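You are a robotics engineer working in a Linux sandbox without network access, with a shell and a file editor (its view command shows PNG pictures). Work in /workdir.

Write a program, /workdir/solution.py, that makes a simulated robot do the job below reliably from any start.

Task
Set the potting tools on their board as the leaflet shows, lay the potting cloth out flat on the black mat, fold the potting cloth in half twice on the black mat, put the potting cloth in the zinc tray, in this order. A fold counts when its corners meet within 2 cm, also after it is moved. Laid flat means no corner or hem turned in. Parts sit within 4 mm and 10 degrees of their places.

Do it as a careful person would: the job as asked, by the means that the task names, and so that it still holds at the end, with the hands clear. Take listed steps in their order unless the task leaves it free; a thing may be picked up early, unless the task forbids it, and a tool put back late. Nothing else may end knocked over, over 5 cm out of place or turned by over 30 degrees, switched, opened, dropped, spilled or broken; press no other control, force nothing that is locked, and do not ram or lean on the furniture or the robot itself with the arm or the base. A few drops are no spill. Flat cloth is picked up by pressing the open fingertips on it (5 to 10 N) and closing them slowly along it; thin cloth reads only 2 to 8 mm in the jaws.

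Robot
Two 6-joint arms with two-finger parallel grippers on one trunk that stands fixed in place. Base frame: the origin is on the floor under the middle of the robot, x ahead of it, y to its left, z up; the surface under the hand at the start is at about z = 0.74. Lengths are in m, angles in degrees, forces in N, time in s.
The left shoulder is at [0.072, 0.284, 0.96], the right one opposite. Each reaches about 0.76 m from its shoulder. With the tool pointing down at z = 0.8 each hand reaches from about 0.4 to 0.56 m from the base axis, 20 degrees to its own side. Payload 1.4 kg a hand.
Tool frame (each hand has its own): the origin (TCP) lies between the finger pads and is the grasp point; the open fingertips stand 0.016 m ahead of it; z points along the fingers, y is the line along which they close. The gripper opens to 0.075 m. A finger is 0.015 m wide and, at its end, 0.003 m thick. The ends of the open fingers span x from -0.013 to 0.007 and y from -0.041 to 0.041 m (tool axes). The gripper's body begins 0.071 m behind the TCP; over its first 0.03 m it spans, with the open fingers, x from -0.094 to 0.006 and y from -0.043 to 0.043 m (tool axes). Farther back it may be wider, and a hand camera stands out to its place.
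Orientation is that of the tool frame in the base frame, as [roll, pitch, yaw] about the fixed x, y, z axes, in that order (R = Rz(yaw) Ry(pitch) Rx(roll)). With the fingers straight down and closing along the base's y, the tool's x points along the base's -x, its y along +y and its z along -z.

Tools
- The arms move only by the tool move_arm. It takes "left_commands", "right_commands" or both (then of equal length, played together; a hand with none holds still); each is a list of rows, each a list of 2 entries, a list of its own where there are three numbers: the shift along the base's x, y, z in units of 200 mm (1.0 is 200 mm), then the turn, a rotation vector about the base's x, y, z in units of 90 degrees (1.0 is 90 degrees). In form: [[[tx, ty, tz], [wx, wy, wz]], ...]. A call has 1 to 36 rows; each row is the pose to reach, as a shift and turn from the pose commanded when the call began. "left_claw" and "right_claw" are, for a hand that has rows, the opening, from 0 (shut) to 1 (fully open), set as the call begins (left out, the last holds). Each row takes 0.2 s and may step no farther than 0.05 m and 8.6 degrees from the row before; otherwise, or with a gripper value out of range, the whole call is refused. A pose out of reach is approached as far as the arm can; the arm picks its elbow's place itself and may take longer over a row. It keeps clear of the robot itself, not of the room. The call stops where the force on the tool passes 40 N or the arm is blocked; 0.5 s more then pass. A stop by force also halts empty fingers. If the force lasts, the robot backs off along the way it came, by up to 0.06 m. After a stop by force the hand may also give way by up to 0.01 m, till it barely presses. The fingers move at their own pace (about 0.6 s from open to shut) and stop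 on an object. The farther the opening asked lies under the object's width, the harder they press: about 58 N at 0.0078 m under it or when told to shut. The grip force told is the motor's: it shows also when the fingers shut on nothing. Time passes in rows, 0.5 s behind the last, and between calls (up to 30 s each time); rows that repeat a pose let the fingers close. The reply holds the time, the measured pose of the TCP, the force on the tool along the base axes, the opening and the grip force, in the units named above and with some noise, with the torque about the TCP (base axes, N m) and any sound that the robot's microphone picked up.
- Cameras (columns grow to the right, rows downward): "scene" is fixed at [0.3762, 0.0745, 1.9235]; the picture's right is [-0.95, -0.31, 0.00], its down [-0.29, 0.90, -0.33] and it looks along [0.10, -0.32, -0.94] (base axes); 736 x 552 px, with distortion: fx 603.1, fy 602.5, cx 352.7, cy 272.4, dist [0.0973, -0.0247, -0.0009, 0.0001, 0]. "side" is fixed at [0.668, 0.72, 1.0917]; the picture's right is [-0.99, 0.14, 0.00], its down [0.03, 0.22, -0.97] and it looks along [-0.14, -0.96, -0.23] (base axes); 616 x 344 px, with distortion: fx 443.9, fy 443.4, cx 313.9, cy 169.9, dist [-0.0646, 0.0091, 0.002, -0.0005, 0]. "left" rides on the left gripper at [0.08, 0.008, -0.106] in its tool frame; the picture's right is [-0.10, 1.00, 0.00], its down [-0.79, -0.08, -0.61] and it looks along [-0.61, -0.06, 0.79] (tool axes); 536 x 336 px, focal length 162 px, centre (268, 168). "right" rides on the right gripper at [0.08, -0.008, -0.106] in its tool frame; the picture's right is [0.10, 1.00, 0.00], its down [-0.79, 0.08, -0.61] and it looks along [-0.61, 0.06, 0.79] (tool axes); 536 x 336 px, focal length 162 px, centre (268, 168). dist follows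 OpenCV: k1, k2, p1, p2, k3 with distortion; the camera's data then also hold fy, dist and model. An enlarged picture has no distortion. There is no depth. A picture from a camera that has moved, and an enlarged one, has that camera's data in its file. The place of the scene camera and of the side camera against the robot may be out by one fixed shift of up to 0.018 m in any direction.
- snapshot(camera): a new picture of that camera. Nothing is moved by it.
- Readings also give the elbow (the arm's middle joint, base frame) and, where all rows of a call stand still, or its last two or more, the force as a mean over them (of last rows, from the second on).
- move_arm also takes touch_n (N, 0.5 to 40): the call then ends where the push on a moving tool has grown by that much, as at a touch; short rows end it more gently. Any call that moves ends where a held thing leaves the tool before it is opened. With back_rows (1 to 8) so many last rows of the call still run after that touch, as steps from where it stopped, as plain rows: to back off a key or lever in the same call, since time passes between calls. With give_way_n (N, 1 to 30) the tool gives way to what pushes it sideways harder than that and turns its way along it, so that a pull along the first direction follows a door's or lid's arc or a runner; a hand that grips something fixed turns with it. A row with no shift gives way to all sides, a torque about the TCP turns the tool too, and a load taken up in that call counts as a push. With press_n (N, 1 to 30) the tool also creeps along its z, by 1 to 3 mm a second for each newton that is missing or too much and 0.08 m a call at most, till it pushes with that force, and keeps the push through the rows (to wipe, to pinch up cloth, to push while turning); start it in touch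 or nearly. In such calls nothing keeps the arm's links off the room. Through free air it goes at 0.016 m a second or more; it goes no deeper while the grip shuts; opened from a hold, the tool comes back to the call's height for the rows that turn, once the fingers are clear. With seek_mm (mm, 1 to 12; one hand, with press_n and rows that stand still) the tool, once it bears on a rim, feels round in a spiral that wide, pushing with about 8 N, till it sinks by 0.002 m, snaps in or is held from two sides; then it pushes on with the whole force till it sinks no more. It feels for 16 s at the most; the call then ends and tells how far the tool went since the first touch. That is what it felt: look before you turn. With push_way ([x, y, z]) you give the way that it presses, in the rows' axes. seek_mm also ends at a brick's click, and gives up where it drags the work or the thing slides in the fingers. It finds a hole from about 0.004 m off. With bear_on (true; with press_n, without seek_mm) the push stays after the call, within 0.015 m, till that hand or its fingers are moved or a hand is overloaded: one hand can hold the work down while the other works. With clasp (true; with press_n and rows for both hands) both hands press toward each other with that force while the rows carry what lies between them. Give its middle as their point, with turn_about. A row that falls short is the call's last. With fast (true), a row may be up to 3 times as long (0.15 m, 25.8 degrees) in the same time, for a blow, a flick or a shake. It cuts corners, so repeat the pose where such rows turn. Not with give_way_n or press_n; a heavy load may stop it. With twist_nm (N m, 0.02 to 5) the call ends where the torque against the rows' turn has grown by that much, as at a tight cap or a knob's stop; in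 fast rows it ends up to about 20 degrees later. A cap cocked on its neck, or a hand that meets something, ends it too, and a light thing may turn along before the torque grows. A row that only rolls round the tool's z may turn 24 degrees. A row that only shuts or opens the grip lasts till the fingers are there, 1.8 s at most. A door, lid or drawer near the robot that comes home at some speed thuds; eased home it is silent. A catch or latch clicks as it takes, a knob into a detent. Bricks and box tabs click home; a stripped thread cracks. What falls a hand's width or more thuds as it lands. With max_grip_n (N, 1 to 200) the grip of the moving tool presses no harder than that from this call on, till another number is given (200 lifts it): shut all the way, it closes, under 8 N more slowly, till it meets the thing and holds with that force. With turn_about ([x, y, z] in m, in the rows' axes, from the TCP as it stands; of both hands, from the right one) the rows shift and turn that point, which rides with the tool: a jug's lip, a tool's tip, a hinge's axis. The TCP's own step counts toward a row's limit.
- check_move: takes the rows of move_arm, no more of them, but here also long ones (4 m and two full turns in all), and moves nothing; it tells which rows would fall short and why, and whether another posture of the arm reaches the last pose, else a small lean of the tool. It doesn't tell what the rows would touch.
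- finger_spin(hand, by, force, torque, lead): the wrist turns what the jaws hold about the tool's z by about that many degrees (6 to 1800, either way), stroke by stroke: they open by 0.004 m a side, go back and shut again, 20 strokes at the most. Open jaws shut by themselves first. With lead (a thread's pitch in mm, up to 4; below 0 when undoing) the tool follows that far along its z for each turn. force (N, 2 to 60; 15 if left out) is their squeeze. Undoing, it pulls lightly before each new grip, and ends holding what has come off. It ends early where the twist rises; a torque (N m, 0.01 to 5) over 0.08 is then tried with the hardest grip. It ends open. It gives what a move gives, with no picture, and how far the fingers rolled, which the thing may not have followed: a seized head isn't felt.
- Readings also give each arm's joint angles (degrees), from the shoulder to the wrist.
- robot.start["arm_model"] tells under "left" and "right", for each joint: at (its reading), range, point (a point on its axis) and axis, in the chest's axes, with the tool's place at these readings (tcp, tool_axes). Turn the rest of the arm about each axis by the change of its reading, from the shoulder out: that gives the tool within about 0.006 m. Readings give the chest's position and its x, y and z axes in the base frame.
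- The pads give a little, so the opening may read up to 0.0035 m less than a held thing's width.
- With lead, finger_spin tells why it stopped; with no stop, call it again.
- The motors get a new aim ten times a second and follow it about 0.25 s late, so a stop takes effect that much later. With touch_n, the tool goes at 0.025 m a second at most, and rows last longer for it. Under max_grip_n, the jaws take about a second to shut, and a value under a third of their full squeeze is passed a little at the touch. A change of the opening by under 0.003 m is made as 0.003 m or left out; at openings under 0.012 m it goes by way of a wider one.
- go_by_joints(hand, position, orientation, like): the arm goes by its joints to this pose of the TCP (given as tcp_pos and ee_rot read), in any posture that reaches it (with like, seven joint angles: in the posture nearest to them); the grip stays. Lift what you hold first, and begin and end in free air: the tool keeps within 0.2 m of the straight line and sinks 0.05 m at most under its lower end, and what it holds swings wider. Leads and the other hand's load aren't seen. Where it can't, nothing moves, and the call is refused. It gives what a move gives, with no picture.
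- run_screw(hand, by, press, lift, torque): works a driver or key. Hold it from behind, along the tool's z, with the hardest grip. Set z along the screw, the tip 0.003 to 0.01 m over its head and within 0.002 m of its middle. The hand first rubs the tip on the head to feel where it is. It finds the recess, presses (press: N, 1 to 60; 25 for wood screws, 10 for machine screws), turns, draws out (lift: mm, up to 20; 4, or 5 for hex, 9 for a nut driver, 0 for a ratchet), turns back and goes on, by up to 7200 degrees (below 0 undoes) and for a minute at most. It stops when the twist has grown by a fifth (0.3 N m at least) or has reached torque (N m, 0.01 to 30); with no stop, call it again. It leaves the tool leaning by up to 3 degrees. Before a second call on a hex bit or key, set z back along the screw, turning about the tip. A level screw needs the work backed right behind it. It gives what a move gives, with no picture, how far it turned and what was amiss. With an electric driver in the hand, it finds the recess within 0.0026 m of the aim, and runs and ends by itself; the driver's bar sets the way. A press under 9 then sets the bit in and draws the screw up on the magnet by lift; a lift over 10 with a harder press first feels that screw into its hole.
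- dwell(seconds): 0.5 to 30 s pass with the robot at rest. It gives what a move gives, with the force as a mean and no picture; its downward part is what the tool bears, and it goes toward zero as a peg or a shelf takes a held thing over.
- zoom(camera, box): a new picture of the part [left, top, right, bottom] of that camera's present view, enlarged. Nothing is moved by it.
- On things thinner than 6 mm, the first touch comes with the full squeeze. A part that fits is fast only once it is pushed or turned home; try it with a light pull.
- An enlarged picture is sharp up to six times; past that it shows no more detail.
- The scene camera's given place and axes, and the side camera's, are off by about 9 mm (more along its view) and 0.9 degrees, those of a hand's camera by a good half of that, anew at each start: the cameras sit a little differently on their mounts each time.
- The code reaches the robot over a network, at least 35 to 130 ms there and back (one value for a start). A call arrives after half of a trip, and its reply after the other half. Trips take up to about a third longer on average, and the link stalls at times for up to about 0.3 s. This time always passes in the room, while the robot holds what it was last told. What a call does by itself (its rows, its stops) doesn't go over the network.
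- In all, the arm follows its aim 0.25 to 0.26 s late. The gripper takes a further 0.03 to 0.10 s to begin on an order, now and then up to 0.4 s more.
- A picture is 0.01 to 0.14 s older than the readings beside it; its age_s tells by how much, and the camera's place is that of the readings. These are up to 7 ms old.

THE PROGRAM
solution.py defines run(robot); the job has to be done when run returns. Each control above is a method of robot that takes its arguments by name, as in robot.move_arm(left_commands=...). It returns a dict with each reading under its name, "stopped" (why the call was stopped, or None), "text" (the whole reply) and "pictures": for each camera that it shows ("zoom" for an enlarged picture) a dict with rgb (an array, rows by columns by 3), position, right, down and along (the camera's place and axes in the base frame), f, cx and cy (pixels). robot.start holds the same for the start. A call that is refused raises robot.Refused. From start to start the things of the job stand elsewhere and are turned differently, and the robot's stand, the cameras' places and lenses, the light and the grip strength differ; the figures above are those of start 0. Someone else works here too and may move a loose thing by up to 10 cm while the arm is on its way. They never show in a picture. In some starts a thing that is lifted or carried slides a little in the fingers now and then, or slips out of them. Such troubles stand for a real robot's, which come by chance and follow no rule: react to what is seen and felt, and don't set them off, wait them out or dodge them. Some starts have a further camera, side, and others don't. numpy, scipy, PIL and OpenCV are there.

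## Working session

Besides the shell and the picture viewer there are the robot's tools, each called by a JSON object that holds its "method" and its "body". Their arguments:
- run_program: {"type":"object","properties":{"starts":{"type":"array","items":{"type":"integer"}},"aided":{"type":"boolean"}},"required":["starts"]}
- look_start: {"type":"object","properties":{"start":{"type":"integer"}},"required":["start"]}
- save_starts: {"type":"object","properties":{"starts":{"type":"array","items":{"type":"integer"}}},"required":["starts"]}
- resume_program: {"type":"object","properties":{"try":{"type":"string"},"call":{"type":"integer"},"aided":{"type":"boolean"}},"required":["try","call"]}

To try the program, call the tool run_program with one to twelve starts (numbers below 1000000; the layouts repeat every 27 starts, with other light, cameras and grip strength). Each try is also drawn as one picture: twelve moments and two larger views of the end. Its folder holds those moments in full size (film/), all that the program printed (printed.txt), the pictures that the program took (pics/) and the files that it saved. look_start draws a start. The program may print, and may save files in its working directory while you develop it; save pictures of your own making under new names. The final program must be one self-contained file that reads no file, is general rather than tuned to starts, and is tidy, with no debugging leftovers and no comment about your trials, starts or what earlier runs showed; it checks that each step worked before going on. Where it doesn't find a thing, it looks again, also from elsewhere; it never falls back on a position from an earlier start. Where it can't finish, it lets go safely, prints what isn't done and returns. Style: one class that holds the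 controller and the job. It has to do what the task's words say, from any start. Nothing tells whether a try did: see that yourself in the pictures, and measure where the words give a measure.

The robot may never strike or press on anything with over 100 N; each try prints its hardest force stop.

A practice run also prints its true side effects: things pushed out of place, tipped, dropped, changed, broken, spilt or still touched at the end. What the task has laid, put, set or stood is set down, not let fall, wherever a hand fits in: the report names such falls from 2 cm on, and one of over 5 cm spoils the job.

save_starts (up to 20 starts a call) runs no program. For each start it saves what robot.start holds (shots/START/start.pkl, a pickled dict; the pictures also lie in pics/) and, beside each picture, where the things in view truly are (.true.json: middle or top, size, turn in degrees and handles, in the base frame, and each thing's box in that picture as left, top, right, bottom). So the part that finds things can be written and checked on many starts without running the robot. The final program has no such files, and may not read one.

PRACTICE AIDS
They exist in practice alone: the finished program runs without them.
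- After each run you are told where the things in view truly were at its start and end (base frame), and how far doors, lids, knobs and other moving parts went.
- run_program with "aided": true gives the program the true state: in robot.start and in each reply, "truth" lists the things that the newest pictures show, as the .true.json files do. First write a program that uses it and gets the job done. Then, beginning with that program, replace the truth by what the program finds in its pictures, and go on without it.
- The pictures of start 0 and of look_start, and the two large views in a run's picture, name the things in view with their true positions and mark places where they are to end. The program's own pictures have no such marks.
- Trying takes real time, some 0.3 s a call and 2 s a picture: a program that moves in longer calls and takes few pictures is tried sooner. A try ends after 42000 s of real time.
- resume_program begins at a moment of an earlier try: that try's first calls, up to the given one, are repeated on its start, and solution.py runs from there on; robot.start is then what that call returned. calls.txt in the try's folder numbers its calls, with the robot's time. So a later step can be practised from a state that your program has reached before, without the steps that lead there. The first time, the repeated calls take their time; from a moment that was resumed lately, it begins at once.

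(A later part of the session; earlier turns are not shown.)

```bash
cd /workdir && grep -n "def survey" -A62 src/*.py | cut -d- -f3- ; sed -n 1,125p src/b_vision.py; sed -n 205,241p src/b_vision.py
```

```text
src/g_arms.py:189:    def survey(self, cam, least):
        """Finds mat, board and tray in a scene picture and fits the camera's pose to them; tells whether this share of their edges showed."""
        mat, board, hidden = find_mat(cam)[0], find_board(cam)[0], cam.covered.astype(np.uint8)
        if board is None:
            return False
        overlaid = hidden.copy()
        for T, half in ((board, BOARD_HALF), (find_tray(cam)[0], TRAY_HALF)):
            paint_hull(overlaid, cam, apply(T, box_corners([0, 0, 0], [*half + 0.005, 0.01])))

        def views(v):
            c, b = moved_camera(cam, nudged(cam.T, v)), slid(board, v[9:])
            return [(c, slid(mat, v[6:9]), MAT_EDGES, overlaid), (c, b, lambda: board_edges(c, b), hidden)]

        fit = fit_outlines(views, [0.015] * 3 + [0.012] * 3 + [0.02, 0.02, 0.05] * 2, (8, 5, 3, 2))
        log('survey %.2f %d' % (fit.share, fit.good))  # DEV
        if fit.share > least:
            self.scene_pose, self.mat, self.board = nudged(cam.T, fit.v), slid(mat, fit.v[6:9]), slid(board, fit.v[9:])
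            self.tray = find_tray(moved_camera(cam, self.scene_pose))[0]
        return self.tray is not None

    def sight_landmarks(self, hand, cam, reaches):
        """Fits the pose of a hand's camera to the mat and the board."""
        T = true_pose(hand, self.errors[hand], cam.angles, cam.sense) @ true_mount(hand, self.errors[hand])

        def views(v):
            c = moved_camera(cam, nudged(T, v))
            return [(c, self.mat, MAT_EDGES, None), (c, self.board, lambda: board_edges(c, self.board), None)]

        fit = fit_outlines(views, np.repeat([0.06, 0.02], 3), reaches)
        return NS(hand=hand, angles=cam.angles, sense=cam.sense, covariance=fit.covariance, from_mat=inverse(self.mat) @ nudged(T, fit.v))

    def calibration_poses(self, hand, count):
        """Well spread postures, high over the table, from which the hand camera sees the mat's edges."""
        rng = np.random.default_rng(0)
        rim = apply(self.mat, MAT_EDGES[0].points[::6])
        options = []
        for _ in range(1500):
            p = np.r_[self.mat[:2, 3] + rng.uniform(-0.42, 0.42, 2), rng.uniform(0.94, 1.02)]
            out = heading(p - SHOULDER[hand])
            T = pose(hand_axes(out + rng.uniform(-1.6, 1.6), rng.uniform(0, 0.7), out + rng.uniform(-1.2, 1.2)), p)
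            q, slack = solve_arm(hand, T)
            if slack < 0.1 or p[0] < 0.27 or SIDE[hand] * p[1] < -0.2 or abs(out) > 1.3 or not self.clear_of_leaflet(p, 0.14):
                continue
            v = apply(inverse(T @ MOUNT[hand]), rim)
            n = v[:, :2] / np.maximum(v[:, 2:], 1e-3)
            seen = (np.abs(n[:, 0]) < 1.6) & (np.abs(n[:, 1]) < 1.0) & ((n[:, 1] < -0.1) | (np.abs(n[:, 0]) > 0.8))
            options.append((seen.mean(), q))
        options = np.array([q for _, q in sorted(options, key=lambda o: -o[0])[:max(3 * count, len(options) // 2)]])
        chosen, scale = [options[0]], np.array([1.5, 1.5, 1.0, 1.0, 1.5, 0.6])
        while len(chosen) < count:
            chosen.append(options[np.min([np.linalg.norm((options - c) * scale, axis=1) for c in chosen], 0).argmax()])
        route = [min(chosen, key=lambda q: q[0])]
        while len(route) < count:
            route.append(min((q for q in chosen if not any(q is r for r in route)), key=lambda q: np.abs(q - route[-1]).max()))
        return route

    def clear_of_leaflet(self, p, margin):
        return True if self.board is None else (apply(inverse(self.table_frame()), p)[0] < 0.27 - margin + 0.05)

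    def table_frame(self):
        """The mat's pose turned so that its x points from the robot toward the back of the table."""
        across = unit(self.board[:2, 3] - self.tray[:2, 3])
        yaw = heading(self.mat[:, 0])


# ---------------------------------------------------------------- colours and outlines

TABLE_GREEN = np.array([105.0, 128.0, 110.0])
# Ranges of log(red / green), log(blue / green) and log(green), with the softness of the first two.
COLOURS = {
    "table": ((-0.32, -0.09), (-0.30, -0.04), (3.6, 9.0), 0.06),
    "mat": ((-0.05, 0.13), (-0.06, 0.16), (3.3, 4.72), 0.05),
    "zinc": ((-0.04, 0.12), (-0.08, 0.12), (4.55, 9.0), 0.05),
    "white": ((-0.07, 0.14), (-0.15, 0.10), (5.05, 9.0), 0.05),
    "pale": ((-0.10, 0.18), (-0.22, 0.12), (4.6, 9.0), 0.06),
    "grey": ((-0.10, 0.18), (-0.22, 0.14), (3.7, 9.0), 0.06),
    "wood": ((0.17, 0.48), (-0.45, -0.09), (3.6, 5.15), 0.06),
    "red": ((0.65, 2.2), (-0.42, 0.20), (2.6, 5.1), 0.15),
    "orange": ((0.40, 1.3), (-2.2, -0.55), (3.0, 9.0), 0.15),
    "yellow": ((-0.10, 0.36), (-2.5, -0.55), (3.6, 9.0), 0.12),
    "green": ((-2.0, -0.33), (-1.6, -0.28), (2.8, 9.0), 0.1),
    "blue": ((-1.4, -0.1), (0.2, 1.1), (3.2, 9.0), 0.12),
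    "purple": ((0.22, 0.9), (0.42, 1.4), (3.0, 9.0), 0.15),
    "tan": ((0.11, 0.42), (-0.75, -0.24), (3.0, 9.0), 0.06),
    "black": ((-0.18, 0.25), (-0.25, 0.25), (0.0, 4.3), 0.1),
}


def colour_gain(rgb):
    """Per-channel gain that brings the table's green to its usual value, or None where too little table shows."""
    f = np.maximum(cv2.blur(rgb.astype(np.float32), (3, 3)), 1)
    red, green, blue = f.transpose(2, 0, 1)
    table = (np.abs(green ** 2 / (red * blue) - 1.55) < 0.33) & (np.abs(np.log(red / blue)) < 0.4) & (green > 50)
    return TABLE_GREEN / np.median(f[table], 0) if table.mean() > 0.01 else None


def develop(cam, gain):
    """Adds the balanced picture and its logarithmic colour coordinates to a camera."""
    raw = cv2.GaussianBlur(cam.rgb.astype(np.float32), (0, 0), 0.6)
    burnt = np.clip((raw.max(2, keepdims=True) - 235) / 20, 0, 1) * (raw.min(2, keepdims=True) > 225)
    cam.image = (raw * (gain * (1 - burnt) + gain.mean() * burnt)).astype(np.float32)
    logs = np.log(cam.image + 8)
    cam.tones = np.dstack([logs[..., 0] - logs[..., 1], logs[..., 2] - logs[..., 1], logs[..., 1]])
    cam.maps = {}
    return cam


def likeness(cam, colour):
    """How much each pixel has this colour (0 to 1); several colours may be joined by '+'."""
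    if colour not in cam.maps:
        if "+" in colour:
            cam.maps[colour] = np.max([likeness(cam, c) for c in colour.split("+")], 0)
        else:
            *ranges, soft = COLOURS[colour]
            inside = [np.minimum(cam.tones[..., i] - low, high - cam.tones[..., i]) / s
                      for i, ((low, high), s) in enumerate(zip(ranges, (soft, soft, 0.25)))]
            cam.maps[colour] = np.clip(np.min(inside, 0) + 0.5, 0, 1).astype(np.float32)
    return cam.maps[colour]


def box_outline(middle, half, step, corner=0.0015):
    """Points on a level rectangle's sides with their outward normals."""
    points, normals = [], []
    for axis, sign in itertools.product((0, 1), (1, -1)):
        reach = half[1 - axis] - corner
        along = np.linspace(-reach, reach, max(2, int(2 * reach / step) + 1))
        p, n = np.zeros((len(along), 3)), np.zeros((len(along), 3))
        p[:, axis], p[:, 1 - axis], n[:, axis] = sign * half[axis], along, sign
        points.append(p + [middle[0], middle[1], 0])
        normals.append(n)
    return np.concatenate(points), np.concatenate(normals)


def box_grid(middle, half, step, z=0.0):
    xs, ys = (np.linspace(m - h, m + h, max(1, round(2 * h / step) + 1)) if h else [m] for m, h in zip(middle, half))
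    return lift_to(np.array(list(itertools.product(xs, ys))), z)


def edge(points, normals, inside, outside=None, tangents=None):
    """A stretch of outline in a thing's own frame, with the colours on its two sides."""
    tangents = np.cross(UP, normals) if tangents is None else tangents
    return NS(points=points, normals=normals, tangents=tangents, inside=inside, outside=outside)


def stands_out(inside, outside, inner, outer):
    """How well an outline shows, by its colour's likeness and by the picture's values on its two sides."""
    step = np.linalg.norm((inner - outer) / (inner + outer + 60), axis=-1)
    return inside * (1 - 0.4 * outside) * 1.2 * step / (step + 0.025)


def trace(cam, T, edges, reach, hidden=None):
    """Looks for each outline point within reach pixels across the outline; gives model points, pixels and normals."""
    found, tried = [], 0
    offsets = np.arange(-reach - 3, reach + 3.01, 0.5)
    for e in edges:
        P = apply(T, e.points)
        u = project(cam, P)
        usable = in_view(cam, u, 3) & ((P - cam.T[:3, 3]) @ cam.T[:3, 2] > 0.02)
        if hidden is not None:
            usable &= sample(hidden, u[None])[0] == 0
        if not usable.any():
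            continue
        P, u = P[usable], u[usable]
        tried += len(P)
        t = project(cam, P + 5e-4 * e.tangents[usable] @ T[:3, :3].T) - u
        m = np.stack([t[:, 1], -t[:, 0]], 1) / (np.linalg.norm(t, axis=1, keepdims=True) + 1e-9)
        m *= np.where(((project(cam, P + 5e-4 * e.normals[usable] @ T[:3, :3].T) - u) * m).sum(1) < 0, -1, 1)[:, None]
        line = u[:, None] + offsets[None, :, None] * m[:, None]

        def sides(colour):
            mean = ndimage.uniform_filter1d(sample(likeness(cam, colour), line), 4, axis=1)
            return mean[:, 2:-9], mean[:, 10:-1]

        profile = sample(cam.image, line)
        before, after = sides(e.inside)
        if e.outside:
            score = np.minimum(before - after, sides(e.outside)[1] * 1.3)
        else:
            score = stands_out(before, after, profile[:, 2:-9], profile[:, 9:-2])
        score = score * in_view(cam, line[:, 6:-5]) * (1 - 0.25 * np.abs(offsets[6:-5]) / (reach + 3))
        slope = np.linalg.norm(profile[:, 2:] - profile[:, :-2], axis=2)
        rows = np.arange(len(P))[:, None]
        near = np.clip(score.argmax(1)[:, None] + 5 + np.arange(-4, 5), 1, slope.shape[1] - 2)
        peak = near[rows[:, 0], (slope[rows, near] * np.hanning(15)[3:-3]).argmax(1)]
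        a, b, c = slope[rows, peak[:, None] + [-1, 0, 1]].T
        offset = offsets[peak + 1] + 0.5 * np.clip(0.5 * (a - c) / np.minimum(a - 2 * b + c, -1e-6), -1, 1)
        good = score.max(1) > 0.35
        found.append((e.points[usable][good], (u + offset[:, None] * m)[good], m[good]))


# ---------------------------------------------------------------- mat, board, tray and leaflet

TABLE_Z, MAT_Z, TRAY_Z, BOARD_Z = 0.74, 0.742, 0.7445, 0.7608
MAT_HALF = np.array([0.225, 0.225])
TRAY_HALF, TRAY_RIM = np.array([0.16, 0.145]), 0.012
BOARD_HALF = np.array([0.092, 0.175])
TAGS = {"white": 0.01, "purple": -0.03, "blue": -0.07, "yellow": -0.11, "red": -0.15}
TAG_X, SLOT_X, TAG_HALF = 0.0415, -0.040, np.array([0.032, 0.008])

MAT_EDGES = [edge(*box_outline((0, 0), MAT_HALF, 0.008), "mat", "table")]
TAG_EDGES = [edge(*box_outline((TAG_X, y), TAG_HALF, 0.003), colour, "wood") for colour, y in TAGS.items()]
MAT_PATTERN = [(box_grid((0, 0), MAT_HALF - 0.01, 0.035), "mat", 2.0)] + [
    (np.vstack([box_outline((0, 0), MAT_HALF + side * margin, 0.03)[0] for margin in (0.007, 0.02)]), colour, weight)
    for side, colour, weight in ((-1, "mat", 1.0), (-1, "table", -2.0), (1, "table", 1.5), (1, "mat", -1.5))]
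BOARD_PATTERN = [(box_grid((TAG_X, y), (0.024, 0), 0.016), colour, 0.16) for colour, y in TAGS.items()] + [
    (box_outline((0, 0), BOARD_HALF - 0.008, 0.03)[0], "wood", 0.6),
    (box_outline((0, 0), BOARD_HALF + 0.014, 0.03)[0], "table+mat", 0.5)]
TRAY_PATTERN = [(box_outline((0, 0), TRAY_HALF - 0.012, 0.025)[0], "zinc", 1.0),
                (box_outline((0, 0), TRAY_HALF - 0.012, 0.025)[0], "table", -1.0),
                (box_outline((0, 0), TRAY_HALF + 0.012, 0.025)[0], "zinc", -0.5),
                (box_outline((0, 0), TRAY_HALF + 0.012, 0.025)[0], "table+mat", 1.0)]


def board_edges(cam, board):
    """The tags, and those of the board's top edges that this camera sees against the table."""
    points, normals = box_outline((0, 0), BOARD_HALF, 0.004)
    far = ((apply(inverse(board), cam.T[:3, 3]) - points) * normals).sum(1) < 0
    return TAG_EDGES + [edge(points[far], normals[far], "wood", "table+mat")]


def find_mat(cam):
    places = box_grid((0.45, 0.0), (0.24, 0.51), 0.03, MAT_Z)
    return best_match(cam, MAT_PATTERN, level_poses(places, np.radians(np.arange(0, 90, 7.5))), 0.03, 0.13, 20)
```

```bash
cd /workdir && grep -n "colour_gain\|self.gains" src/*.py; grep -n "def picture" -A36 src/g_arms.py | cut -d- -f2-; cat > t156.py <<'EOF'
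import glob,cv2,numpy as np,re
seen={}
for f in sorted(glob.glob('runs/*/pics/000_scene.png'))+sorted(glob.glob('shots/*/pics/000_scene.png')):
    s=int(re.findall(r'(\d+)/pics',f)[0])
    if 'shots' in f or 'resum' not in f: seen.setdefault(s,f)
def old(rgb):
    f=np.maximum(cv2.blur(rgb.astype(np.float32),(3,3)),1);r,g,b=f.transpose(2,0,1)
    t=(np.abs(g**2/(r*b)-1.55)<.33)&(np.abs(np.log(r/b))<.4)&(g>50)
    t2=(np.abs(g**2/(r*b)-1.55)<.33)&(g>50)
    m=np.median(f[t],0);m2=np.median(f[t2],0)
    return '%.2f g%3d q%.2f rb%+.2f | %.2f q%.2f rb%+.2f'%(t.mean(),m[1],m[1]**2/m[0]/m[2],np.log(m[0]/m[2]),t2.mean(),m2[1]**2/m2[0]/m2[2],np.log(m2[0]/m2[2])),np.log(m2[0]/m2[2])
rows=[]
for s,f in sorted(seen.items()):
    o=[old(cv2.imread(f.replace('scene',c))[...,::-1]) for c in ('scene',)]
    rows.append((o[0][1],s,o[0][0]))
print(len(rows))
rows.sort()
for r in rows[:14]+rows[-8:]: print(r[1],r[2])
EOF
python t156.py
```

```text
src/b_vision.py:26:def colour_gain(rgb):
src/g_arms.py:14:        self.gains = {name: colour_gain(p["rgb"]) for name, p in robot.start["pictures"].items()}
src/g_arms.py:145:            if self.gains.get(name) is None:
src/g_arms.py:146:                self.gains[name] = colour_gain(cam.rgb)
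src/g_arms.py:154:        gain = self.gains[name]
src/g_arms.py:288:            self.gains[hand] = np.median([g for g in (colour_gain(cam.rgb) for cam in views[hand]) if g is not None] or [np.ones(3)], 0)
src/g_arms.py:290:                cover(develop(cam, self.gains[hand]), cam.covered)
src/k_items.py:162:        cam = develop(self.zoom_on(hand, apply(P, item.bulk)[:, None] + box_corners([0, 0, 0], 0.014)), self.gains[hand])
141:    def picture(self, name, box=None):
        """A developed picture with the camera at its best known pose and the robot blanked out."""
        if box is None:
            cam = camera_of(self.robot.snapshot(camera=name)["pictures"][name])
            if self.gains.get(name) is None:
                self.gains[name] = colour_gain(cam.rgb)
        else:
            cam = camera_of(self.robot.zoom(camera=name, box=[int(round(b)) for b in box])["pictures"]["zoom"])
        if name in HANDS:
            cam.angles, cam.sense = solve_arm(name, cam.T @ inverse(MOUNT[name]))[0], self.sense[name].copy()
            cam.T = true_pose(name, self.errors[name], cam.angles, cam.sense) @ true_mount(name, self.errors[name])
        elif self.scene_pose is not None:
            cam.T = self.scene_pose
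        gain = self.gains[name]
        return cover(develop(cam, np.ones(3) if gain is None else gain), self.robot_mask(cam, name))

    def pixels_of(self, name, points):
        """Where points would show in a camera's whole picture, and that picture's size."""
        if name in HANDS:
            return project(NS(T=self.where(name) @ true_mount(name, self.errors[name]), **HAND_LENS), points), 2 * HAND_LENS["c"] + 1
        return project(moved_camera(self.scene, self.scene_pose), points), np.array(self.scene.rgb.shape[1::-1])

    def zoom_on(self, name, points):
        """An enlarged picture that holds these points."""
        pixels, size = self.pixels_of(name, np.reshape(points, (-1, 3)))
        return self.picture(name, [*np.clip(pixels.min(0), 0, size - 30), *np.clip(pixels.max(0), 30, size)])

    def lookouts(self):
        """Takes each hand in turn to places high over the table and yields it there, for a look from elsewhere."""
        for hand in HANDS:
            for q in self.calibration_poses(hand, 3):
                self.play({hand: self.way_to(hand, q)}, still=3, free=True)
                yield hand
            self.park()

    def robot_mask(self, cam, name):
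        mask = np.zeros(cam.rgb.shape[:2], np.uint8)
108
145 0.02 g127 q1.46 rb-0.13 | 0.25 q1.52 rb-0.56
131 0.24 g111 q1.35 rb-0.18 | 0.24 q1.35 rb-0.18
16 0.15 g110 q1.34 rb-0.17 | 0.15 q1.34 rb-0.17
98 0.27 g141 q1.46 rb-0.16 | 0.27 q1.46 rb-0.15
43 0.14 g121 q1.36 rb-0.15 | 0.14 q1.36 rb-0.15
40 0.18 g134 q1.34 rb-0.15 | 0.18 q1.34 rb-0.15
68 0.23 g105 q1.40 rb-0.15 | 0.23 q1.40 rb-0.15
29 0.18 g131 q1.40 rb-0.14 | 0.19 q1.40 rb-0.14
110 0.14 g113 q1.40 rb-0.13 | 0.14 q1.40 rb-0.13
54 0.17 g119 q1.43 rb-0.12 | 0.17 q1.43 rb-0.12
118 0.19 g112 q1.43 rb-0.12 | 0.19 q1.43 rb-0.12
45 0.19 g124 q1.42 rb-0.11 | 0.19 q1.42 rb-0.11
11 0.21 g122 q1.42 rb-0.11 | 0.21 q1.42 rb-0.11
139 0.27 g134 q1.44 rb-0.11 | 0.28 q1.44 rb-0.11
17 0.22 g130 q1.40 rb+0.09 | 0.23 q1.40 rb+0.10
24 0.08 g115 q1.35 rb+0.09 | 0.09 q1.35 rb+0.10
53 0.25 g114 q1.45 rb+0.10 | 0.26 q1.45 rb+0.10
112 0.17 g127 q1.44 rb+0.10 | 0.18 q1.44 rb+0.10
62 0.18 g131 q1.42 rb+0.09 | 0.19 q1.42 rb+0.10
81 0.12 g 90 q1.40 rb+0.08 | 0.13 q1.39 rb+0.10
7 0.13 g110 q1.39 rb+0.11 | 0.15 q1.40 rb+0.11
5 0.20 g143 q1.41 rb+0.12 | 0.22 q1.41 rb+0.12
```

```bash
cd /workdir && python - <<'EOF'
import cv2,numpy as np
d='runs/090_start145/pics/000_'
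ims=[cv2.resize(cv2.imread(d+c+'.png'),(480,330)) for c in ('scene','side','left','right')]
cv2.imwrite('tmp/m.png',np.vstack([np.hstack(ims[:2]),np.hstack(ims[2:])]))
EOF
cat >> t156.py <<'EOF'
for c in ('left','right','side'):
    rows=[]
    for s,f in sorted(seen.items()):
        im=cv2.imread(f.replace('scene',c))
        if im is None: continue
        o=old(im[...,::-1])
        if float(o[0].split('|')[1].split()[0])>.015: rows.append((o[1],s,o[0]))
    rows.sort();print(c,len(rows))
    for r in rows[:5]+rows[-4:]: print(r[1],r[2])
EOF
python t156.py 2>/dev/null | tail -30
```

```text
left 108
131 0.21 g108 q1.37 rb-0.24 | 0.21 q1.37 rb-0.24
110 0.17 g112 q1.40 rb-0.19 | 0.17 q1.40 rb-0.19
38 0.21 g162 q1.37 rb-0.17 | 0.21 q1.37 rb-0.17
145 0.23 g160 q1.35 rb-0.17 | 0.24 q1.35 rb-0.16
79 0.22 g147 q1.43 rb-0.15 | 0.22 q1.43 rb-0.14
62 0.10 g127 q1.44 rb+0.13 | 0.10 q1.44 rb+0.14
170 0.09 g 82 q1.44 rb+0.14 | 0.09 q1.43 rb+0.15
59 0.18 g142 q1.34 rb+0.18 | 0.18 q1.33 rb+0.19
47 0.22 g115 q1.41 rb+0.19 | 0.23 q1.41 rb+0.19
right 108
68 0.09 g139 q1.36 rb-0.19 | 0.10 q1.36 rb-0.18
145 0.18 g170 q1.31 rb-0.19 | 0.18 q1.30 rb-0.18
16 0.09 g117 q1.38 rb-0.18 | 0.09 q1.38 rb-0.17
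110 0.17 g106 q1.32 rb-0.18 | 0.17 q1.32 rb-0.17
131 0.13 g131 q1.33 rb-0.17 | 0.13 q1.33 rb-0.17
35 0.06 g158 q1.39 rb+0.09 | 0.08 q1.38 rb+0.09
112 0.09 g123 q1.44 rb+0.08 | 0.11 q1.43 rb+0.10
115 0.09 g159 q1.32 rb+0.11 | 0.10 q1.31 rb+0.13
5 0.16 g125 q1.39 rb+0.12 | 0.18 q1.39 rb+0.14
side 108
54 0.10 g123 q1.49 rb-0.30 | 0.11 q1.49 rb-0.30
29 0.17 g104 q1.50 rb-0.30 | 0.17 q1.50 rb-0.30
14 0.11 g158 q1.35 rb-0.20 | 0.12 q1.35 rb-0.19
16 0.10 g120 q1.40 rb-0.18 | 0.10 q1.40 rb-0.17
131 0.13 g119 q1.35 rb-0.17 | 0.13 q1.35 rb-0.17
142 0.12 g128 q1.44 rb+0.08 | 0.12 q1.44 rb+0.08
112 0.17 g118 q1.44 rb+0.08 | 0.17 q1.44 rb+0.08
47 0.15 g101 q1.40 rb+0.12 | 0.15 q1.40 rb+0.13
35 0.04 g114 q1.40 rb+0.14 | 0.05 q1.39 rb+0.16
```

View /workdir/tmp/m.png

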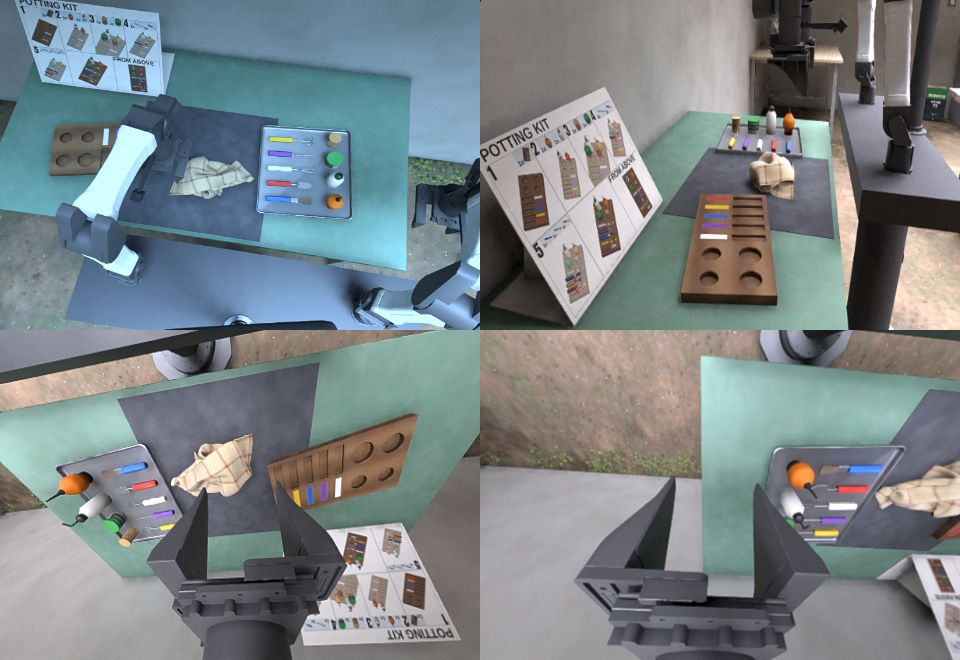

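```bash
cd /workdir && cat > t157.py <<'EOF'
import glob,cv2,numpy as np,re
seen={}
for f in sorted(glob.glob('runs/*/pics/000_scene.png'))+sorted(glob.glob('shots/*/pics/000_scene.png')):
    s=int(re.findall(r'(\d+)/pics',f)[0])
    if 'shots' in f or 'resum' not in f: seen.setdefault(s,f)
TABLE_GREEN = np.array([105.0, 128.0, 110.0])
def old(rgb):
    f = np.maximum(cv2.blur(rgb.astype(np.float32), (3, 3)), 1)
    red, green, blue = f.transpose(2, 0, 1)
    table = (np.abs(green ** 2 / (red * blue) - 1.55) < 0.33) & (np.abs(np.log(red / blue)) < 0.4) & (green > 50)
    return TABLE_GREEN / np.median(f[table], 0) if table.mean() > 0.01 else None
Q=[]
def new(rgb):
    f = np.maximum(cv2.blur(rgb.astype(np.float32), (3, 3)), 1).reshape(-1, 3)
    greenness, warmth = f[:, 1] ** 2 / (f[:, 0] * f[:, 2]), np.log(f[:, 0] / f[:, 2])
    Q.append((np.percentile(greenness, 30),np.median(warmth)))
    table = (np.abs(greenness / np.percentile(greenness, 30) - 1.62) < 0.34) & (np.abs(warmth - np.median(warmth)) < 0.4) & (f[:, 1] > 50)
    return TABLE_GREEN / np.median(f[table], 0) if table.mean() > 0.01 else None
def test(fs,name):
    D=[];Q.clear()
    for f in fs:
        im=cv2.imread(f)[...,::-1];a,b=old(im),new(im)
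        if a is None or b is None:
            if (a is None)!=(b is None): print(f,a,b)
            continue
        D.append(np.log(b/a))
        if np.abs(D[-1]).max()>.03: print(f,D[-1].round(3))
    print(name,len(D),np.median(D,0).round(4),np.percentile(np.abs(D),90,0).round(4),np.percentile(Q,[2,50,98],0).round(2).tolist())
for c in ('scene','left','right'): test([f.replace('scene',c) for f in seen.values()],c)
fs=[f for d in glob.glob('runs/090*') for c in ('left','right') for f in sorted(glob.glob(d+'/pics/0??_%s.png'%c))[1:6]]
test(fs,'calib')
EOF
python t157.py
```

```text
runs/090_start145/pics/000_scene.png [ 0.126 -0.117 -0.315]
scene 108 [0.0009 0.0009 0.0011] [0.0061 0.0073 0.0099] [[0.92, -0.09], [0.98, 0.11], [1.04, 0.24]]
left 108 [ 0.     -0.0008  0.    ] [0.0035 0.0053 0.0056] [[0.92, -0.08], [0.97, 0.09], [1.02, 0.29]]
runs/044_start32/pics/000_right.png [0.025 0.031 0.031]
runs/088_start115/pics/000_right.png [0.026 0.034 0.036]
runs/089_start170/pics/000_right.png [0.012 0.031 0.027]
shots/56/pics/000_right.png [0.042 0.037 0.039]
right 108 [0.0074 0.0062 0.0077] [0.0193 0.0196 0.0213] [[0.93, -0.02], [0.99, 0.13], [1.04, 0.38]]
runs/090_start136/pics/015_left.png [-0.051 -0.069 -0.059]
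runs/090_start136/pics/039_right.png [-0.023 -0.034 -0.027]
calib 110 [0. 0. 0.] [0.0043 0.0049 0.0048] [[0.92, -0.09], [0.98, 0.11], [1.04, 0.22]]
```

```bash
cd /workdir && grep -l "survey(" t*.py | tail -5; cat t145.py | head -50; sed -n 1,32p src/g_arms.py; python - <<'EOF'
import cv2,numpy as np
im=cv2.imread('runs/090_start145/pics/007_scene.png')[...,::-1]
print(im[228,162],im[282,428],im[302,512],im[290,310],im[233,430],im[300,480],im[150,500])
EOF
```

```text
t24.py
t75.py
t76.py
t77.py
t79.py
exec(open('dev.py').read())
fs=[]
for s,ks in ((170,(0,1,2,3)),(141,(1,3)),(143,(1,)),(168,(1,))):
    L=sorted(glob.glob('runs/089_start%d/pics/*_scene.png'%s));fs+=[L[k] for k in ks]
W=Image.new('RGB',(4*490,2*368))
for i,f in enumerate(fs):
    c=load(f);g=colour_gain(load(os.path.dirname(f)+'/000_scene.png').rgb);develop(c,g);cover(c,np.zeros(c.rgb.shape[:2],np.uint8))
    m,sm=find_mat(c);b,sb=find_board(c);im=np.clip(c.image,0,255).astype(np.uint8).copy()
    for T,h in ((m,MAT_HALF),(b,BOARD_HALF)):
        if T is not None:
            for p in project(c,apply(T,box_outline((0,0),h,.02)[0])): cv2.circle(im,(int(p[0]),int(p[1])),2,(255,0,0),-1)
    print(f,'%.2f %.2f'%(sm,sb),m[:2,3],b[:2,3],np.degrees(heading(b[:,0])),g)
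    W.paste(Image.fromarray(im).resize((490,368)),(i%4*490,i//4*368))
W.save('tmp/m.png')


class PottingJob:
    """Drives the two arms through the whole job."""

    def __init__(self, robot):
        self.robot = robot
        self.reading = robot.start
        self.errors = {h: np.zeros(len(ERROR_SPREAD)) for h in HANDS}
        self.band = {h: np.tile(FRICTION_BAND, (2, 1)) for h in HANDS}
        self.aim = {h: self.motor_angles(h) for h in HANDS}
        self.sense = {h: np.zeros(6) for h in HANDS}
        self.aim_lost, self.parking = dict.fromkeys(HANDS, True), dict.fromkeys(HANDS, PARKED)
        self.gains = {name: colour_gain(p["rgb"]) for name, p in robot.start["pictures"].items()}
        self.scene, self.scene_pose = camera_of(robot.start["pictures"]["scene"]), None
        self.mat = self.board = self.tray = None
        self.poses, self.first_seen, self.rolls, self.decoys = {}, {}, {}, []
        self.handled, self.delivered, self.seated, self.inspected = set(), set(), set(), set()
        self.ground, self.heap, self.homes, self.spreads = None, [], {}, iter(range(45))

    # ------------------------------------------------------------ moving

    def motor_angles(self, hand):
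        return solve_arm(hand, read_pose(self.reading, hand))[0]

    def where(self, hand):
        return true_pose(hand, self.errors[hand], self.motor_angles(hand), self.sense[hand])

    def gap(self, hand):
        return self.reading[hand + "_finger_gap"]

    def angles_for(self, hand, T):
[200 252 252] [202 251 251] [204 255 255] [130 149 150] [205 232 113] [118 157 198] [ 79 133 141]
```

```bash
cd /workdir && cat > tmp/e2.py <<'EOF'
import sys; sys.path.insert(0,'.')
from ed import *
f='src/b_vision.py'
sub(f,'''    table = (np.abs(green ** 2 / (red * blue) - 1.55) < 0.33) & (np.abs(np.log(red / blue)) < 0.4) & (green > 50)
''','''    greenness, warmth = green ** 2 / (red * blue), np.log(red / blue)
    table = (np.abs(greenness / np.percentile(greenness, 30) - 1.6) < 0.34) & (np.abs(warmth - np.median(warmth)) < 0.55) & (green > 50)
''')
sub(f,'''    burnt = np.clip((raw.max(2, keepdims=True) - 235) / 20, 0, 1) * (raw.min(2, keepdims=True) > 225)
    cam.image = (raw * (gain * (1 - burnt) + gain.mean() * burnt)).astype(np.float32)
''','''    whitened = raw * np.maximum(0.95 * gain / gain.mean(), 1)
    burnt = np.clip((whitened.max(2, keepdims=True) - 235) / 20, 0, 1) * (whitened.min(2, keepdims=True) > 225)
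    cam.image = (raw * gain * (1 - burnt) + whitened * gain.mean() * burnt).astype(np.float32)
''')
EOF
python tmp/e2.py; cat t79.py | head -40; cat mock.py | head -70
```

```text
exec(open('t75.py').read().split("if __name__")[0])
np.set_printoptions(precision=1,suppress=True,linewidth=220)
def log(*a): pass
for s in (31,21,18,19,29,10):
    j=Replay('runs/045_start%d'%s);j.survey();j.calibrate()
    tr={}
    for f in glob.glob('shots/%d/pics/*.true.json'%s):
        d=json.load(open(f));d=d if isinstance(d,list) else d.get('things',d)
        tr.update({t['name']:t for t in d})
    out=[]
    for n,t in tr.items():
        for k,T in (('mat',j.mat),('board',j.board),('tray',j.tray)):
            if n.endswith(k): out+=[k,(T[:2,3]-(t.get('centre') or t['top'])[:2])*1e3,round((np.degrees(heading(T[:,0]))-t.get('yaw',0)+45)%90-45,1),t['size']]
    print(s,*out)
# kinematic stand-in for the robot: catches crashes and infeasible plans offline
exec(open('/workdir/dev.py').read())
import time
def log(*a):
    if VERB: print(*a)
VERB=True
def dev_hang(j): pass
def dev_end(j): pass
def TT(t,z=None):
    c=t.get('centre',t.get('top'));return flat_pose(c[0],c[1],c[2] if z is None else z,math.radians(t['yaw']))
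def layout(i):
    t={}
    for k in (i%27+27,i%27):
        if k<40: t.update(truth(k))
    for f in glob.glob('/workdir/tmp/truth_%d.pkl'%(i%27)): t={**pickle.load(open(f,'rb')),**t}
    if 'kit tray' in t: t.setdefault('zinc tray',t['kit tray'])
    if i%27==10: t.setdefault('black mat',{'top':[.416,.19,.742],'yaw':-90})
    return t
class Mock:
    class Refused(Exception): pass
    def __init__(s,i):
        s.start=start(i);s.cmd={h:read_pose(s.start,h) for h in HANDS};s.gap={h:.075 for h in HANDS};s.clock=0;s.tex=None;s.width=.002;s.maxspan=9;s.calls=0;s.stuck={};s.far=0
    def read(s):
        r={'stopped':None,'clock':s.clock,'text':''};P={h:s.stuck.get(h,s.cmd[h]).copy() for h in HANDS}
        d=apply(P['left'],FINGERTIP)-apply(P['right'],FINGERTIP)
        if max(s.gap.values())<.005 and norm(d)>s.maxspan and P['left'][2,3]>1:
            for h in HANDS: P[h][:3,3]-=SIDE[h]*unit(d)*(norm(d)-s.maxspan)*.25
        for h in HANDS:
            r[h+'_tcp_pos']=P[h][:3,3].tolist();r[h+'_ee_rot']=Rotation.from_matrix(P[h][:3,:3]).as_euler('xyz',degrees=True).tolist();r[h+'_finger_gap']=s.gap[h];r[h+'_ft_force']=[0,0,0];r[h+'_grip_force']=0;r[h+'_joint angles']=[0]*7
        return r
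    def move_arm(s,**k):
        s.calls+=1
        for h in HANDS:
            rows=k.get(h+'_commands')
            if rows is None: continue
            assert 1<=len(rows)<=36;A=s.cmd[h];last=A;m=3 if k.get('fast') else 1
            for t,w in rows:
                T=pose(turn(np.array(w)*math.pi/2)@A[:3,:3],A[:3,3]+np.array(t)*.2);S=inverse(last)@T
                assert norm(S[:3,3])<=.05*m and norm(turn_of(S))<=math.radians(8.6)*m,('row too long',norm(S[:3,3]),norm(turn_of(S)));last=T
                s.far+=solve_arm(h,T)[1]<-.05 and h not in s.stuck
            s.cmd[h]=last;n=len(rows)
            if 'press_n' in k and h not in s.stuck:
                s.stuck[h]=last;s.cmd[h]=shifted(last,(k['press_n']+3)*give(h,solve_arm(h,last)[0])[1])
            elif 'press_n' not in k: s.stuck.pop(h,0)
            if h+'_claw' in k: s.gap[h]=max(s.width,k[h+'_claw']*.075)
        s.clock+=.2*n+.6;return s.read()
    def go_by_joints(s,hand,position,orientation,like=None):
        s.cmd[hand]=pose(Rotation.from_euler('xyz',orientation,degrees=True).as_matrix(),position);s.stuck.pop(hand,0);s.clock+=1;return s.read()
    def check_move(s,**k): return {"text":""}
    def dwell(s,seconds): s.clock+=seconds;return s.read()
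    def cam(s,name,box=None):
        p=dict(s.start['pictures'][name]);h,w=p['rgb'].shape[:2]
        if name in HANDS:
            T=s.cmd[name]@MOUNT[name];p.update(position=T[:3,3],right=T[:3,0],down=T[:3,1],along=T[:3,2])
        if box is not None:
            assert box[2]>box[0] and box[3]>box[1] and box[0]>=0 and box[1]>=0 and box[2]<=w and box[3]<=h,box
            k=min(736/(box[2]-box[0]),736/(box[3]-box[1]));w,h=int(k*(box[2]-box[0])),int(k*(box[3]-box[1]))
            p.update(f=p['f']*k,fy=p.get('fy',p['f'])*k,cx=(p['cx']-box[0])*k,cy=(p['cy']-box[1])*k,dist=None)
        c=camera_of(p);P=on_plane(c,np.stack(np.meshgrid(np.arange(w),np.arange(h)),-1),MAT_Z)
        p['rgb']=sample(s.tex,(P[...,:2]-s.org)/.001);return p
    def snapshot(s,camera): return {'pictures':{camera:s.cam(camera)}}
    def zoom(s,camera,box): return {'pictures':{'zoom':s.cam(camera,box)}}
def mock_job(i):
    r=Mock(i);j=PottingJob(r);t=layout(i)
    j.band={h:np.zeros((2,6)) for h in HANDS};j.learn_friction=lambda *a:0;j.calibrated=True;j.scene_pose=j.scene.T;j.gains={k:np.ones(3) for k in j.gains}
    j.park()
    j.mat=TT(t['black mat'],MAT_Z);j.board=TT(t['tool board'],BOARD_Z);j.tray=TT(t['zinc tray'],TRAY_Z)
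    return j,t
def board_talls(j):
    return {n:[solid(j.board@pose(p=[x,y,h/2-.01]),(0,0,h/2),r)] for n,x,y,r,h in (('blower',.041,.136,.025,.112),('bottle',-.043,.136,.021,.126),('spool',.041,.066,.019,.05),('tub',-.043,.066,.025,.047))}
```

```bash
cd /workdir && cat > t158.py <<'EOF'
# survey and first review on a recorded scene picture, with added casts
exec(open('mock.py').read());VERB=False
import re
for n in set(re.findall(r'\b(dev_\w+)\(',''.join(open(f).read() for f in glob.glob('src/*.py')))): globals()[n]=lambda *a: None
def pic(f,cast):
    p=json.load(open(f.replace('.png','.json')));p['rgb']=np.clip(np.array(Image.open(f).convert('RGB'))*cast,0,255).astype(np.uint8);return p
def test(d,cast):
    L=sorted(glob.glob(d+'/pics/*_scene.png'));r=Mock(3);r.start['pictures']['scene']=pic(L[0],cast);P=pic(L[1],cast);C=camera_of(P)
    def cam(name,box=None):
        if box is None: return P
        p=dict(P);k=min(736/(box[2]-box[0]),736/(box[3]-box[1]));w,h=int(k*(box[2]-box[0])),int(k*(box[3]-box[1]))
        p.update(f=p['f']*k,fy=p.get('fy',p['f'])*k,cx=(p['cx']-box[0])*k,cy=(p['cy']-box[1])*k,dist=None)
        p['rgb']=sample(C.rgb,project(C,on_plane(camera_of(p),np.stack(np.meshgrid(np.arange(w),np.arange(h)),-1),MAT_Z)));return p
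    r.cam=cam;j=PottingJob(r);j.band={h:np.zeros((2,6)) for h in HANDS};j.learn_friction=lambda *a:0;j.park()
    ok=j.survey(j.picture('scene'),.75)
    if ok: j.review();v=j.look_at_cloth()
    print(d,cast,j.gains['scene'].round(2),ok,ok and (np.round([j.poses[i.name][:2,3] if i.name in j.poses else (0,0) for i in KIT],2).tolist(),v and round(v.share,3)))
test('runs/090_start145',np.ones(3))
for c in ((1,1,1),(.8,1,1.22),(1.22,1,.8),(.92,1.08,.92),(1.06,.92,1.06)): test('runs/090_start126',np.array(c))
EOF
python t158.py
```

```text
runs/090_start145 [1. 1. 1.] [1.21 0.9  0.72] True ([[0.0, 0.0], [0.45, -0.21], [0.6, -0.2], [0.53, -0.2], [0.47, -0.04], [0.0, 0.0], [0.36, -0.05], [0.58, -0.03], [0.42, -0.05]], 0.187)
runs/090_start126 [1 1 1] [0.78 0.82 0.86] True ([[0.0, 0.0], [0.4, -0.25], [0.0, 0.0], [0.33, -0.25], [0.36, -0.42], [0.0, 0.0], [0.47, -0.42], [0.25, -0.41], [0.0, 0.0]], 0.176)
runs/090_start126 [0.8  1.   1.22] [0.98 0.82 0.71] True ([[0.0, 0.0], [0.4, -0.25], [0.0, 0.0], [0.33, -0.25], [0.5, -0.39], [0.31, -0.42], [0.47, -0.42], [0.25, -0.41], [0.0, 0.0]], 0.176)
runs/090_start126 [1.22 1.   0.8 ] [0.64 0.81 1.06] True ([[0.0, 0.0], [0.4, -0.25], [0.0, 0.0], [0.33, -0.25], [0.36, -0.42], [0.0, 0.0], [0.47, -0.42], [0.25, -0.41], [0.0, 0.0]], 0.146)
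runs/090_start126 [0.92 1.08 0.92] [0.85 0.77 0.94] True ([[0.0, 0.0], [0.4, -0.25], [0.0, 0.0], [0.33, -0.25], [0.36, -0.42], [0.31, -0.41], [0.47, -0.42], [0.25, -0.41], [0.42, -0.42]], 0.176)
runs/090_start126 [1.06 0.92 1.06] [0.74 0.9  0.81] True ([[0.0, 0.0], [0.4, -0.25], [0.0, 0.0], [0.33, -0.25], [0.36, -0.42], [0.31, -0.41], [0.47, -0.42], [0.25, -0.42], [0.42, -0.42]], 0.176)
```

```bash
cd /workdir && cat cl.sh; for s in 127 131; do echo "== $s"; awk '/STAGE.*fold1|fold1/{p=1} p' runs/090_start$s/dev.txt | grep -v "board share\|stroke\|   shift" | awk '/ROUND|^R[0-9]/{skip=1} /fold1/{skip=0} !skip' | cut -c1-230 | head -44; done
```

```text
#!/bin/bash
# short cloth log
tac $1/dev.txt | sed '/^=====/q' | tac | grep -v "board share\|corner dist\|^  File\|^    \|^real\|stay \|haul\|tray moved\|moved.*scene\|  flip\|  pair\|stretch\|pinch.* 0.002\|^ITEMS\|^=====\|^$" | sed 's/\[\[.*//; s/\[array.*//' | cut -c1-${2:-175}
== 127
FOLD 025_fold1 share 0.517 {'01': [0, 3, -1], '23': [0, -8, 14]} top 0.757 t 1614 n 995
CHECKPOINT fold1 call 998 clock 1615.9
real {'go_by_joints': 71, 'move_arm': 1586, 'snapshot': 53, 'zoom': 80, 'dwell': 2, 'move_armP': 326, 'check_move': 11} cpu 73
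STRIP 026_strip share 0.521 flaw 5 [374, 193, 384, 194] [3, 3, 4, 1] 3 facing 3 here 73.1/71.3 best 0.8/0.7 swing -89 by [0.02  0.002] {'01': [0, 3, -1], '23': [0, -8, 14]}
STRIP 027_strip share 0.517 flaw 6 [384, 192, 380, 188] [3, 2, 2, 1] 8 facing -14 here 70.9/68.7 best 0.8/0.7 swing -70 by [-0.053 -0.048] {'01': [1, 2, -1], '23': [-2, -7, 14]}
STRIP 028_strip share 0.514 flaw 5 [383, 191, 378, 189] [2, 3, 2, 1] 7 facing -19 here 72.4/69.5 best 0.8/0.7 swing -66 by [-0.092 -0.079] {'01': [0, 2, -1], '23': [-2, -7, 13]}
STRIP 029_strip share 0.513 flaw 2 [380, 191, 383, 187] [2, 1, 1, 1] 3 facing -26 here 70.3/68.1 best 0.8/0.7 swing -58 by [-0.082  0.041] {'01': [1, 2, -1], '23': [-4, -7, 14]}
STRIP 030_strip share 0.509 flaw 5 [374, 190, 379, 191] [2, 2, 3, 3] 6 facing -48 here 70.5/69.7 best 0.8/0.7 swing -37 by [-0.008  0.024] {'01': [0, 3, -1], '23': [-6, -6, 14]}
STRIP 031_strip share 0.515 flaw 3 [380, 190, 383, 190] [1, 1, 1, 2] 5 facing -53 here 70.7/69.4 best 0.8/0.7 swing -31 by [-0.064 -0.033] {'01': [1, 2, -1], '23': [-6, -5, 13]}
   tray moved [-5.  0.]
STRIP 032_strip share 0.517 flaw 2 [382, 191, 382, 189] [2, 2, 1, 1] 1 facing -59 here 2.1/1.6 best 0.8/0.7 swing -26 by [-0.004  0.029] {'01': [1, 2, -1], '23': [-7, -4, 13]}
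CHECKPOINT strip call 1072 clock 1758.7
real {'go_by_joints': 85, 'move_arm': 1678, 'snapshot': 60, 'zoom': 85, 'dwell': 3, 'move_armP': 414, 'check_move': 11} cpu 86
   fold: grip 120 mid [ 0.412 -0.017] way -149 [0.9 0.9 6.8] tilt [46, 46, 26] [46, 46, 26] open ['left'] {'01': [1, 2, -1], '23': [-7, -4, 13]}
   pinch right lean 16 0.0043 [[-2, 1, 4], [-3, 1, 1], [-3, 1, 1]]
   ridge left 0.0031
   ridge left 0.0055
   hems moved [ 15.  17. -20. -21.] [0.0055, 0.0043]
   [short] 1097 oached as far as the arm can: row 27 (row 27: the arm would meet the other arm; short by 0.005 m and 0.0 degrees) left joints allow a turn about the tool's z of: [90.0, 0.0] right joints allow a turn 
   laid LAYERS s [5, -2, 0, 17] out [2, 3, 0, 7] z [17, 5, 4, 1] MAX 21 ADJ 21
   put down ['left', 'right']
   tray moved [0. 0.]
   pair score 1.50 worth 0.7 0.7 hold 0.2 len 0.167 dir 108 cost 0.2 fetch [0, 0]
== 131
FOLD 021_fold1 share 0.510 {'01': [-1, -2, 2], '23': [-17, 17, -4]} top 0.751 t 1424 n 912
CHECKPOINT fold1 call 915 clock 1425.7
real {'go_by_joints': 50, 'move_arm': 1290, 'snapshot': 53, 'zoom': 74, 'dwell': 2, 'move_armP': 205, 'check_move': 7} cpu 63
STRIP 022_strip share 0.515 flaw 2 [380, 190, 378, 191] [2, 2, 2, 1] 0 facing -178 here 4.2/2.3 best 0.8/0.9 swing 78 by [-0.005 -0.072] {'01': [-1, -2, 2], '23': [-17, 17, -4]}
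STRIP 023_strip share 0.514 flaw 2 [380, 190, 377, 191] [1, 1, 2, 1] 0 facing -158 here 33.8/32.2 best 0.8/0.9 swing 58 by [ 0.066 -0.083] {'01': [0, -1, 2], '23': [-22, 10, -3]}
   tray moved [5. 0.]
STRIP 024_strip share 0.513 flaw 2 [380, 192, 377, 190] [1, 2, 2, 1] 2 facing -136 here 1.9/0.8 best 0.8/0.9 swing 36 by [-0.008 -0.083] {'01': [1, -2, 2], '23': [-25, 4, -4]}
   tray moved [-5.  0.]
STRIP 025_strip share 0.514 flaw 2 [380, 191, 379, 190] [1, 1, 2, 1] 2 facing -131 here 2.1/0.9 best 0.8/0.9 swing 31 by [-0.034 -0.037] {'01': [1, -2, 2], '23': [-26, 1, -4]}
STRIP 026_strip share 0.512 flaw 2 [377, 190, 379, 191] [1, 1, 2, 2] 1 facing -116 here 1.1/0.7 best 0.8/0.9 swing 16 by [ 0.008 -0.009] {'01': [1, -1, 2], '23': [-25, -6, -4]}
CHECKPOINT strip call 972 clock 1532.1
real {'go_by_joints': 59, 'move_arm': 1355, 'snapshot': 60, 'zoom': 77, 'dwell': 3, 'move_armP': 268, 'check_move': 7} cpu 75
   fold: grip 64 mid [0.373 0.147] way 154 [ 0.4 -0.   6.4] tilt [61, 54, 34] [46, 39, 13] open ['left'] {'01': [1, -1, 2], '23': [-25, -6, -4]}
   pinch right lean 32 0.0034 [[3, 4, 7], [1, 4, 6], [6, 7, 6]]
   ridge left 0.0132
   ridge left 0.0126
   ridge left 0.0143
   hems moved [ 21.  22. -16. -29.] [0.0143, 0.0034]
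   pair score 4.37 worth 2.0 2.0 hold 0.5 len 0.233 dir 141 cost 0.0 fetch [0, 0]
FOLD 040_fold1 share 0.511 {'01': [-1, 2, -1], '23': [1, 6, 1]} top 0.752 t 1816 n 1143
CHECKPOINT fold1 call 1146 clock 1817.9
real {'go_by_joints': 86, 'move_arm': 1752, 'snapshot': 67, 'zoom': 89, 'dwell': 5, 'move_armP': 399, 'check_move': 11} cpu 89
STRIP 041_strip share 0.515 flaw 2 [382, 190, 378, 191] [1, 1, 2, 1] 2 facing -176 here 4.2/2.2 best 0.8/0.7 swing 98 by [-0.019 -0.049] {'01': [-1, 2, -1], '23': [1, 6, 1]}
STRIP 042_strip share 0.514 flaw 2 [382, 189, 379, 191] [2, 1, 2, 1] 1 facing -155 here 33.7/32.0 best 0.8/0.7 swing 77 by [ 0.05  -0.064] {'01': [-1, 1, -2], '23': [-1, 5, 1]}
STRIP 043_strip share 0.504 flaw 15 [364, 191, 381, 190] [3, 1, 2, 1] 16 facing -132 here 1.7/0.7 best 0.8/0.7 swing 53 by [-0.025 -0.069] {'01': [-1, 0, -2], '23': [-2, 5, 1]}
STRIP 044_strip share 0.514 flaw 2 [382, 191, 380, 190] [2, 2, 2, 2] 2 facing -130 here 2.1/0.9 best 0.8/0.7 swing 52 by [-0.055 -0.033] {'01': [-1, 1, -2], '23': [-2, 5, 1]}
STRIP 045_strip share 0.510 flaw 3 [376, 191, 378, 190] [1, 1, 3, 3] 3 facing -109 here 1.1/0.7 best 0.8/0.7 swing 31 by [0.005 0.012] {'01': [-1, 0, -2], '23': [-3, 4, 0]}
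CHECKPOINT strip call 1201 clock 1926.9
real {'go_by_joints': 98, 'move_arm': 1831, 'snapshot': 75, 'zoom': 93, 'dwell': 5, 'move_armP': 476, 'check_move': 11} cpu 101
   fold: grip 70 mid [0.359 0.063] way 160 [ 0.4 -0.1  6.9] tilt [61, 54, 34] [46, 39, 13] open ['left'] {'01': [-1, 0, -2], '23': [-3, 4, 0]}
   pinch right lean 32 0.0027 [[3, 2, 8], [2, 2, 6], [3, 5, 6]]
   ridge left 0.0021
   ridge left 0.0022
   hems moved [ 26.  16.   4. -11.] [0.0022, 0.0027]
   pair score 4.18 worth 1.9 2.0 hold 0.6 len 0.265 dir 19 cost 0.6 fetch [0, 0]
```

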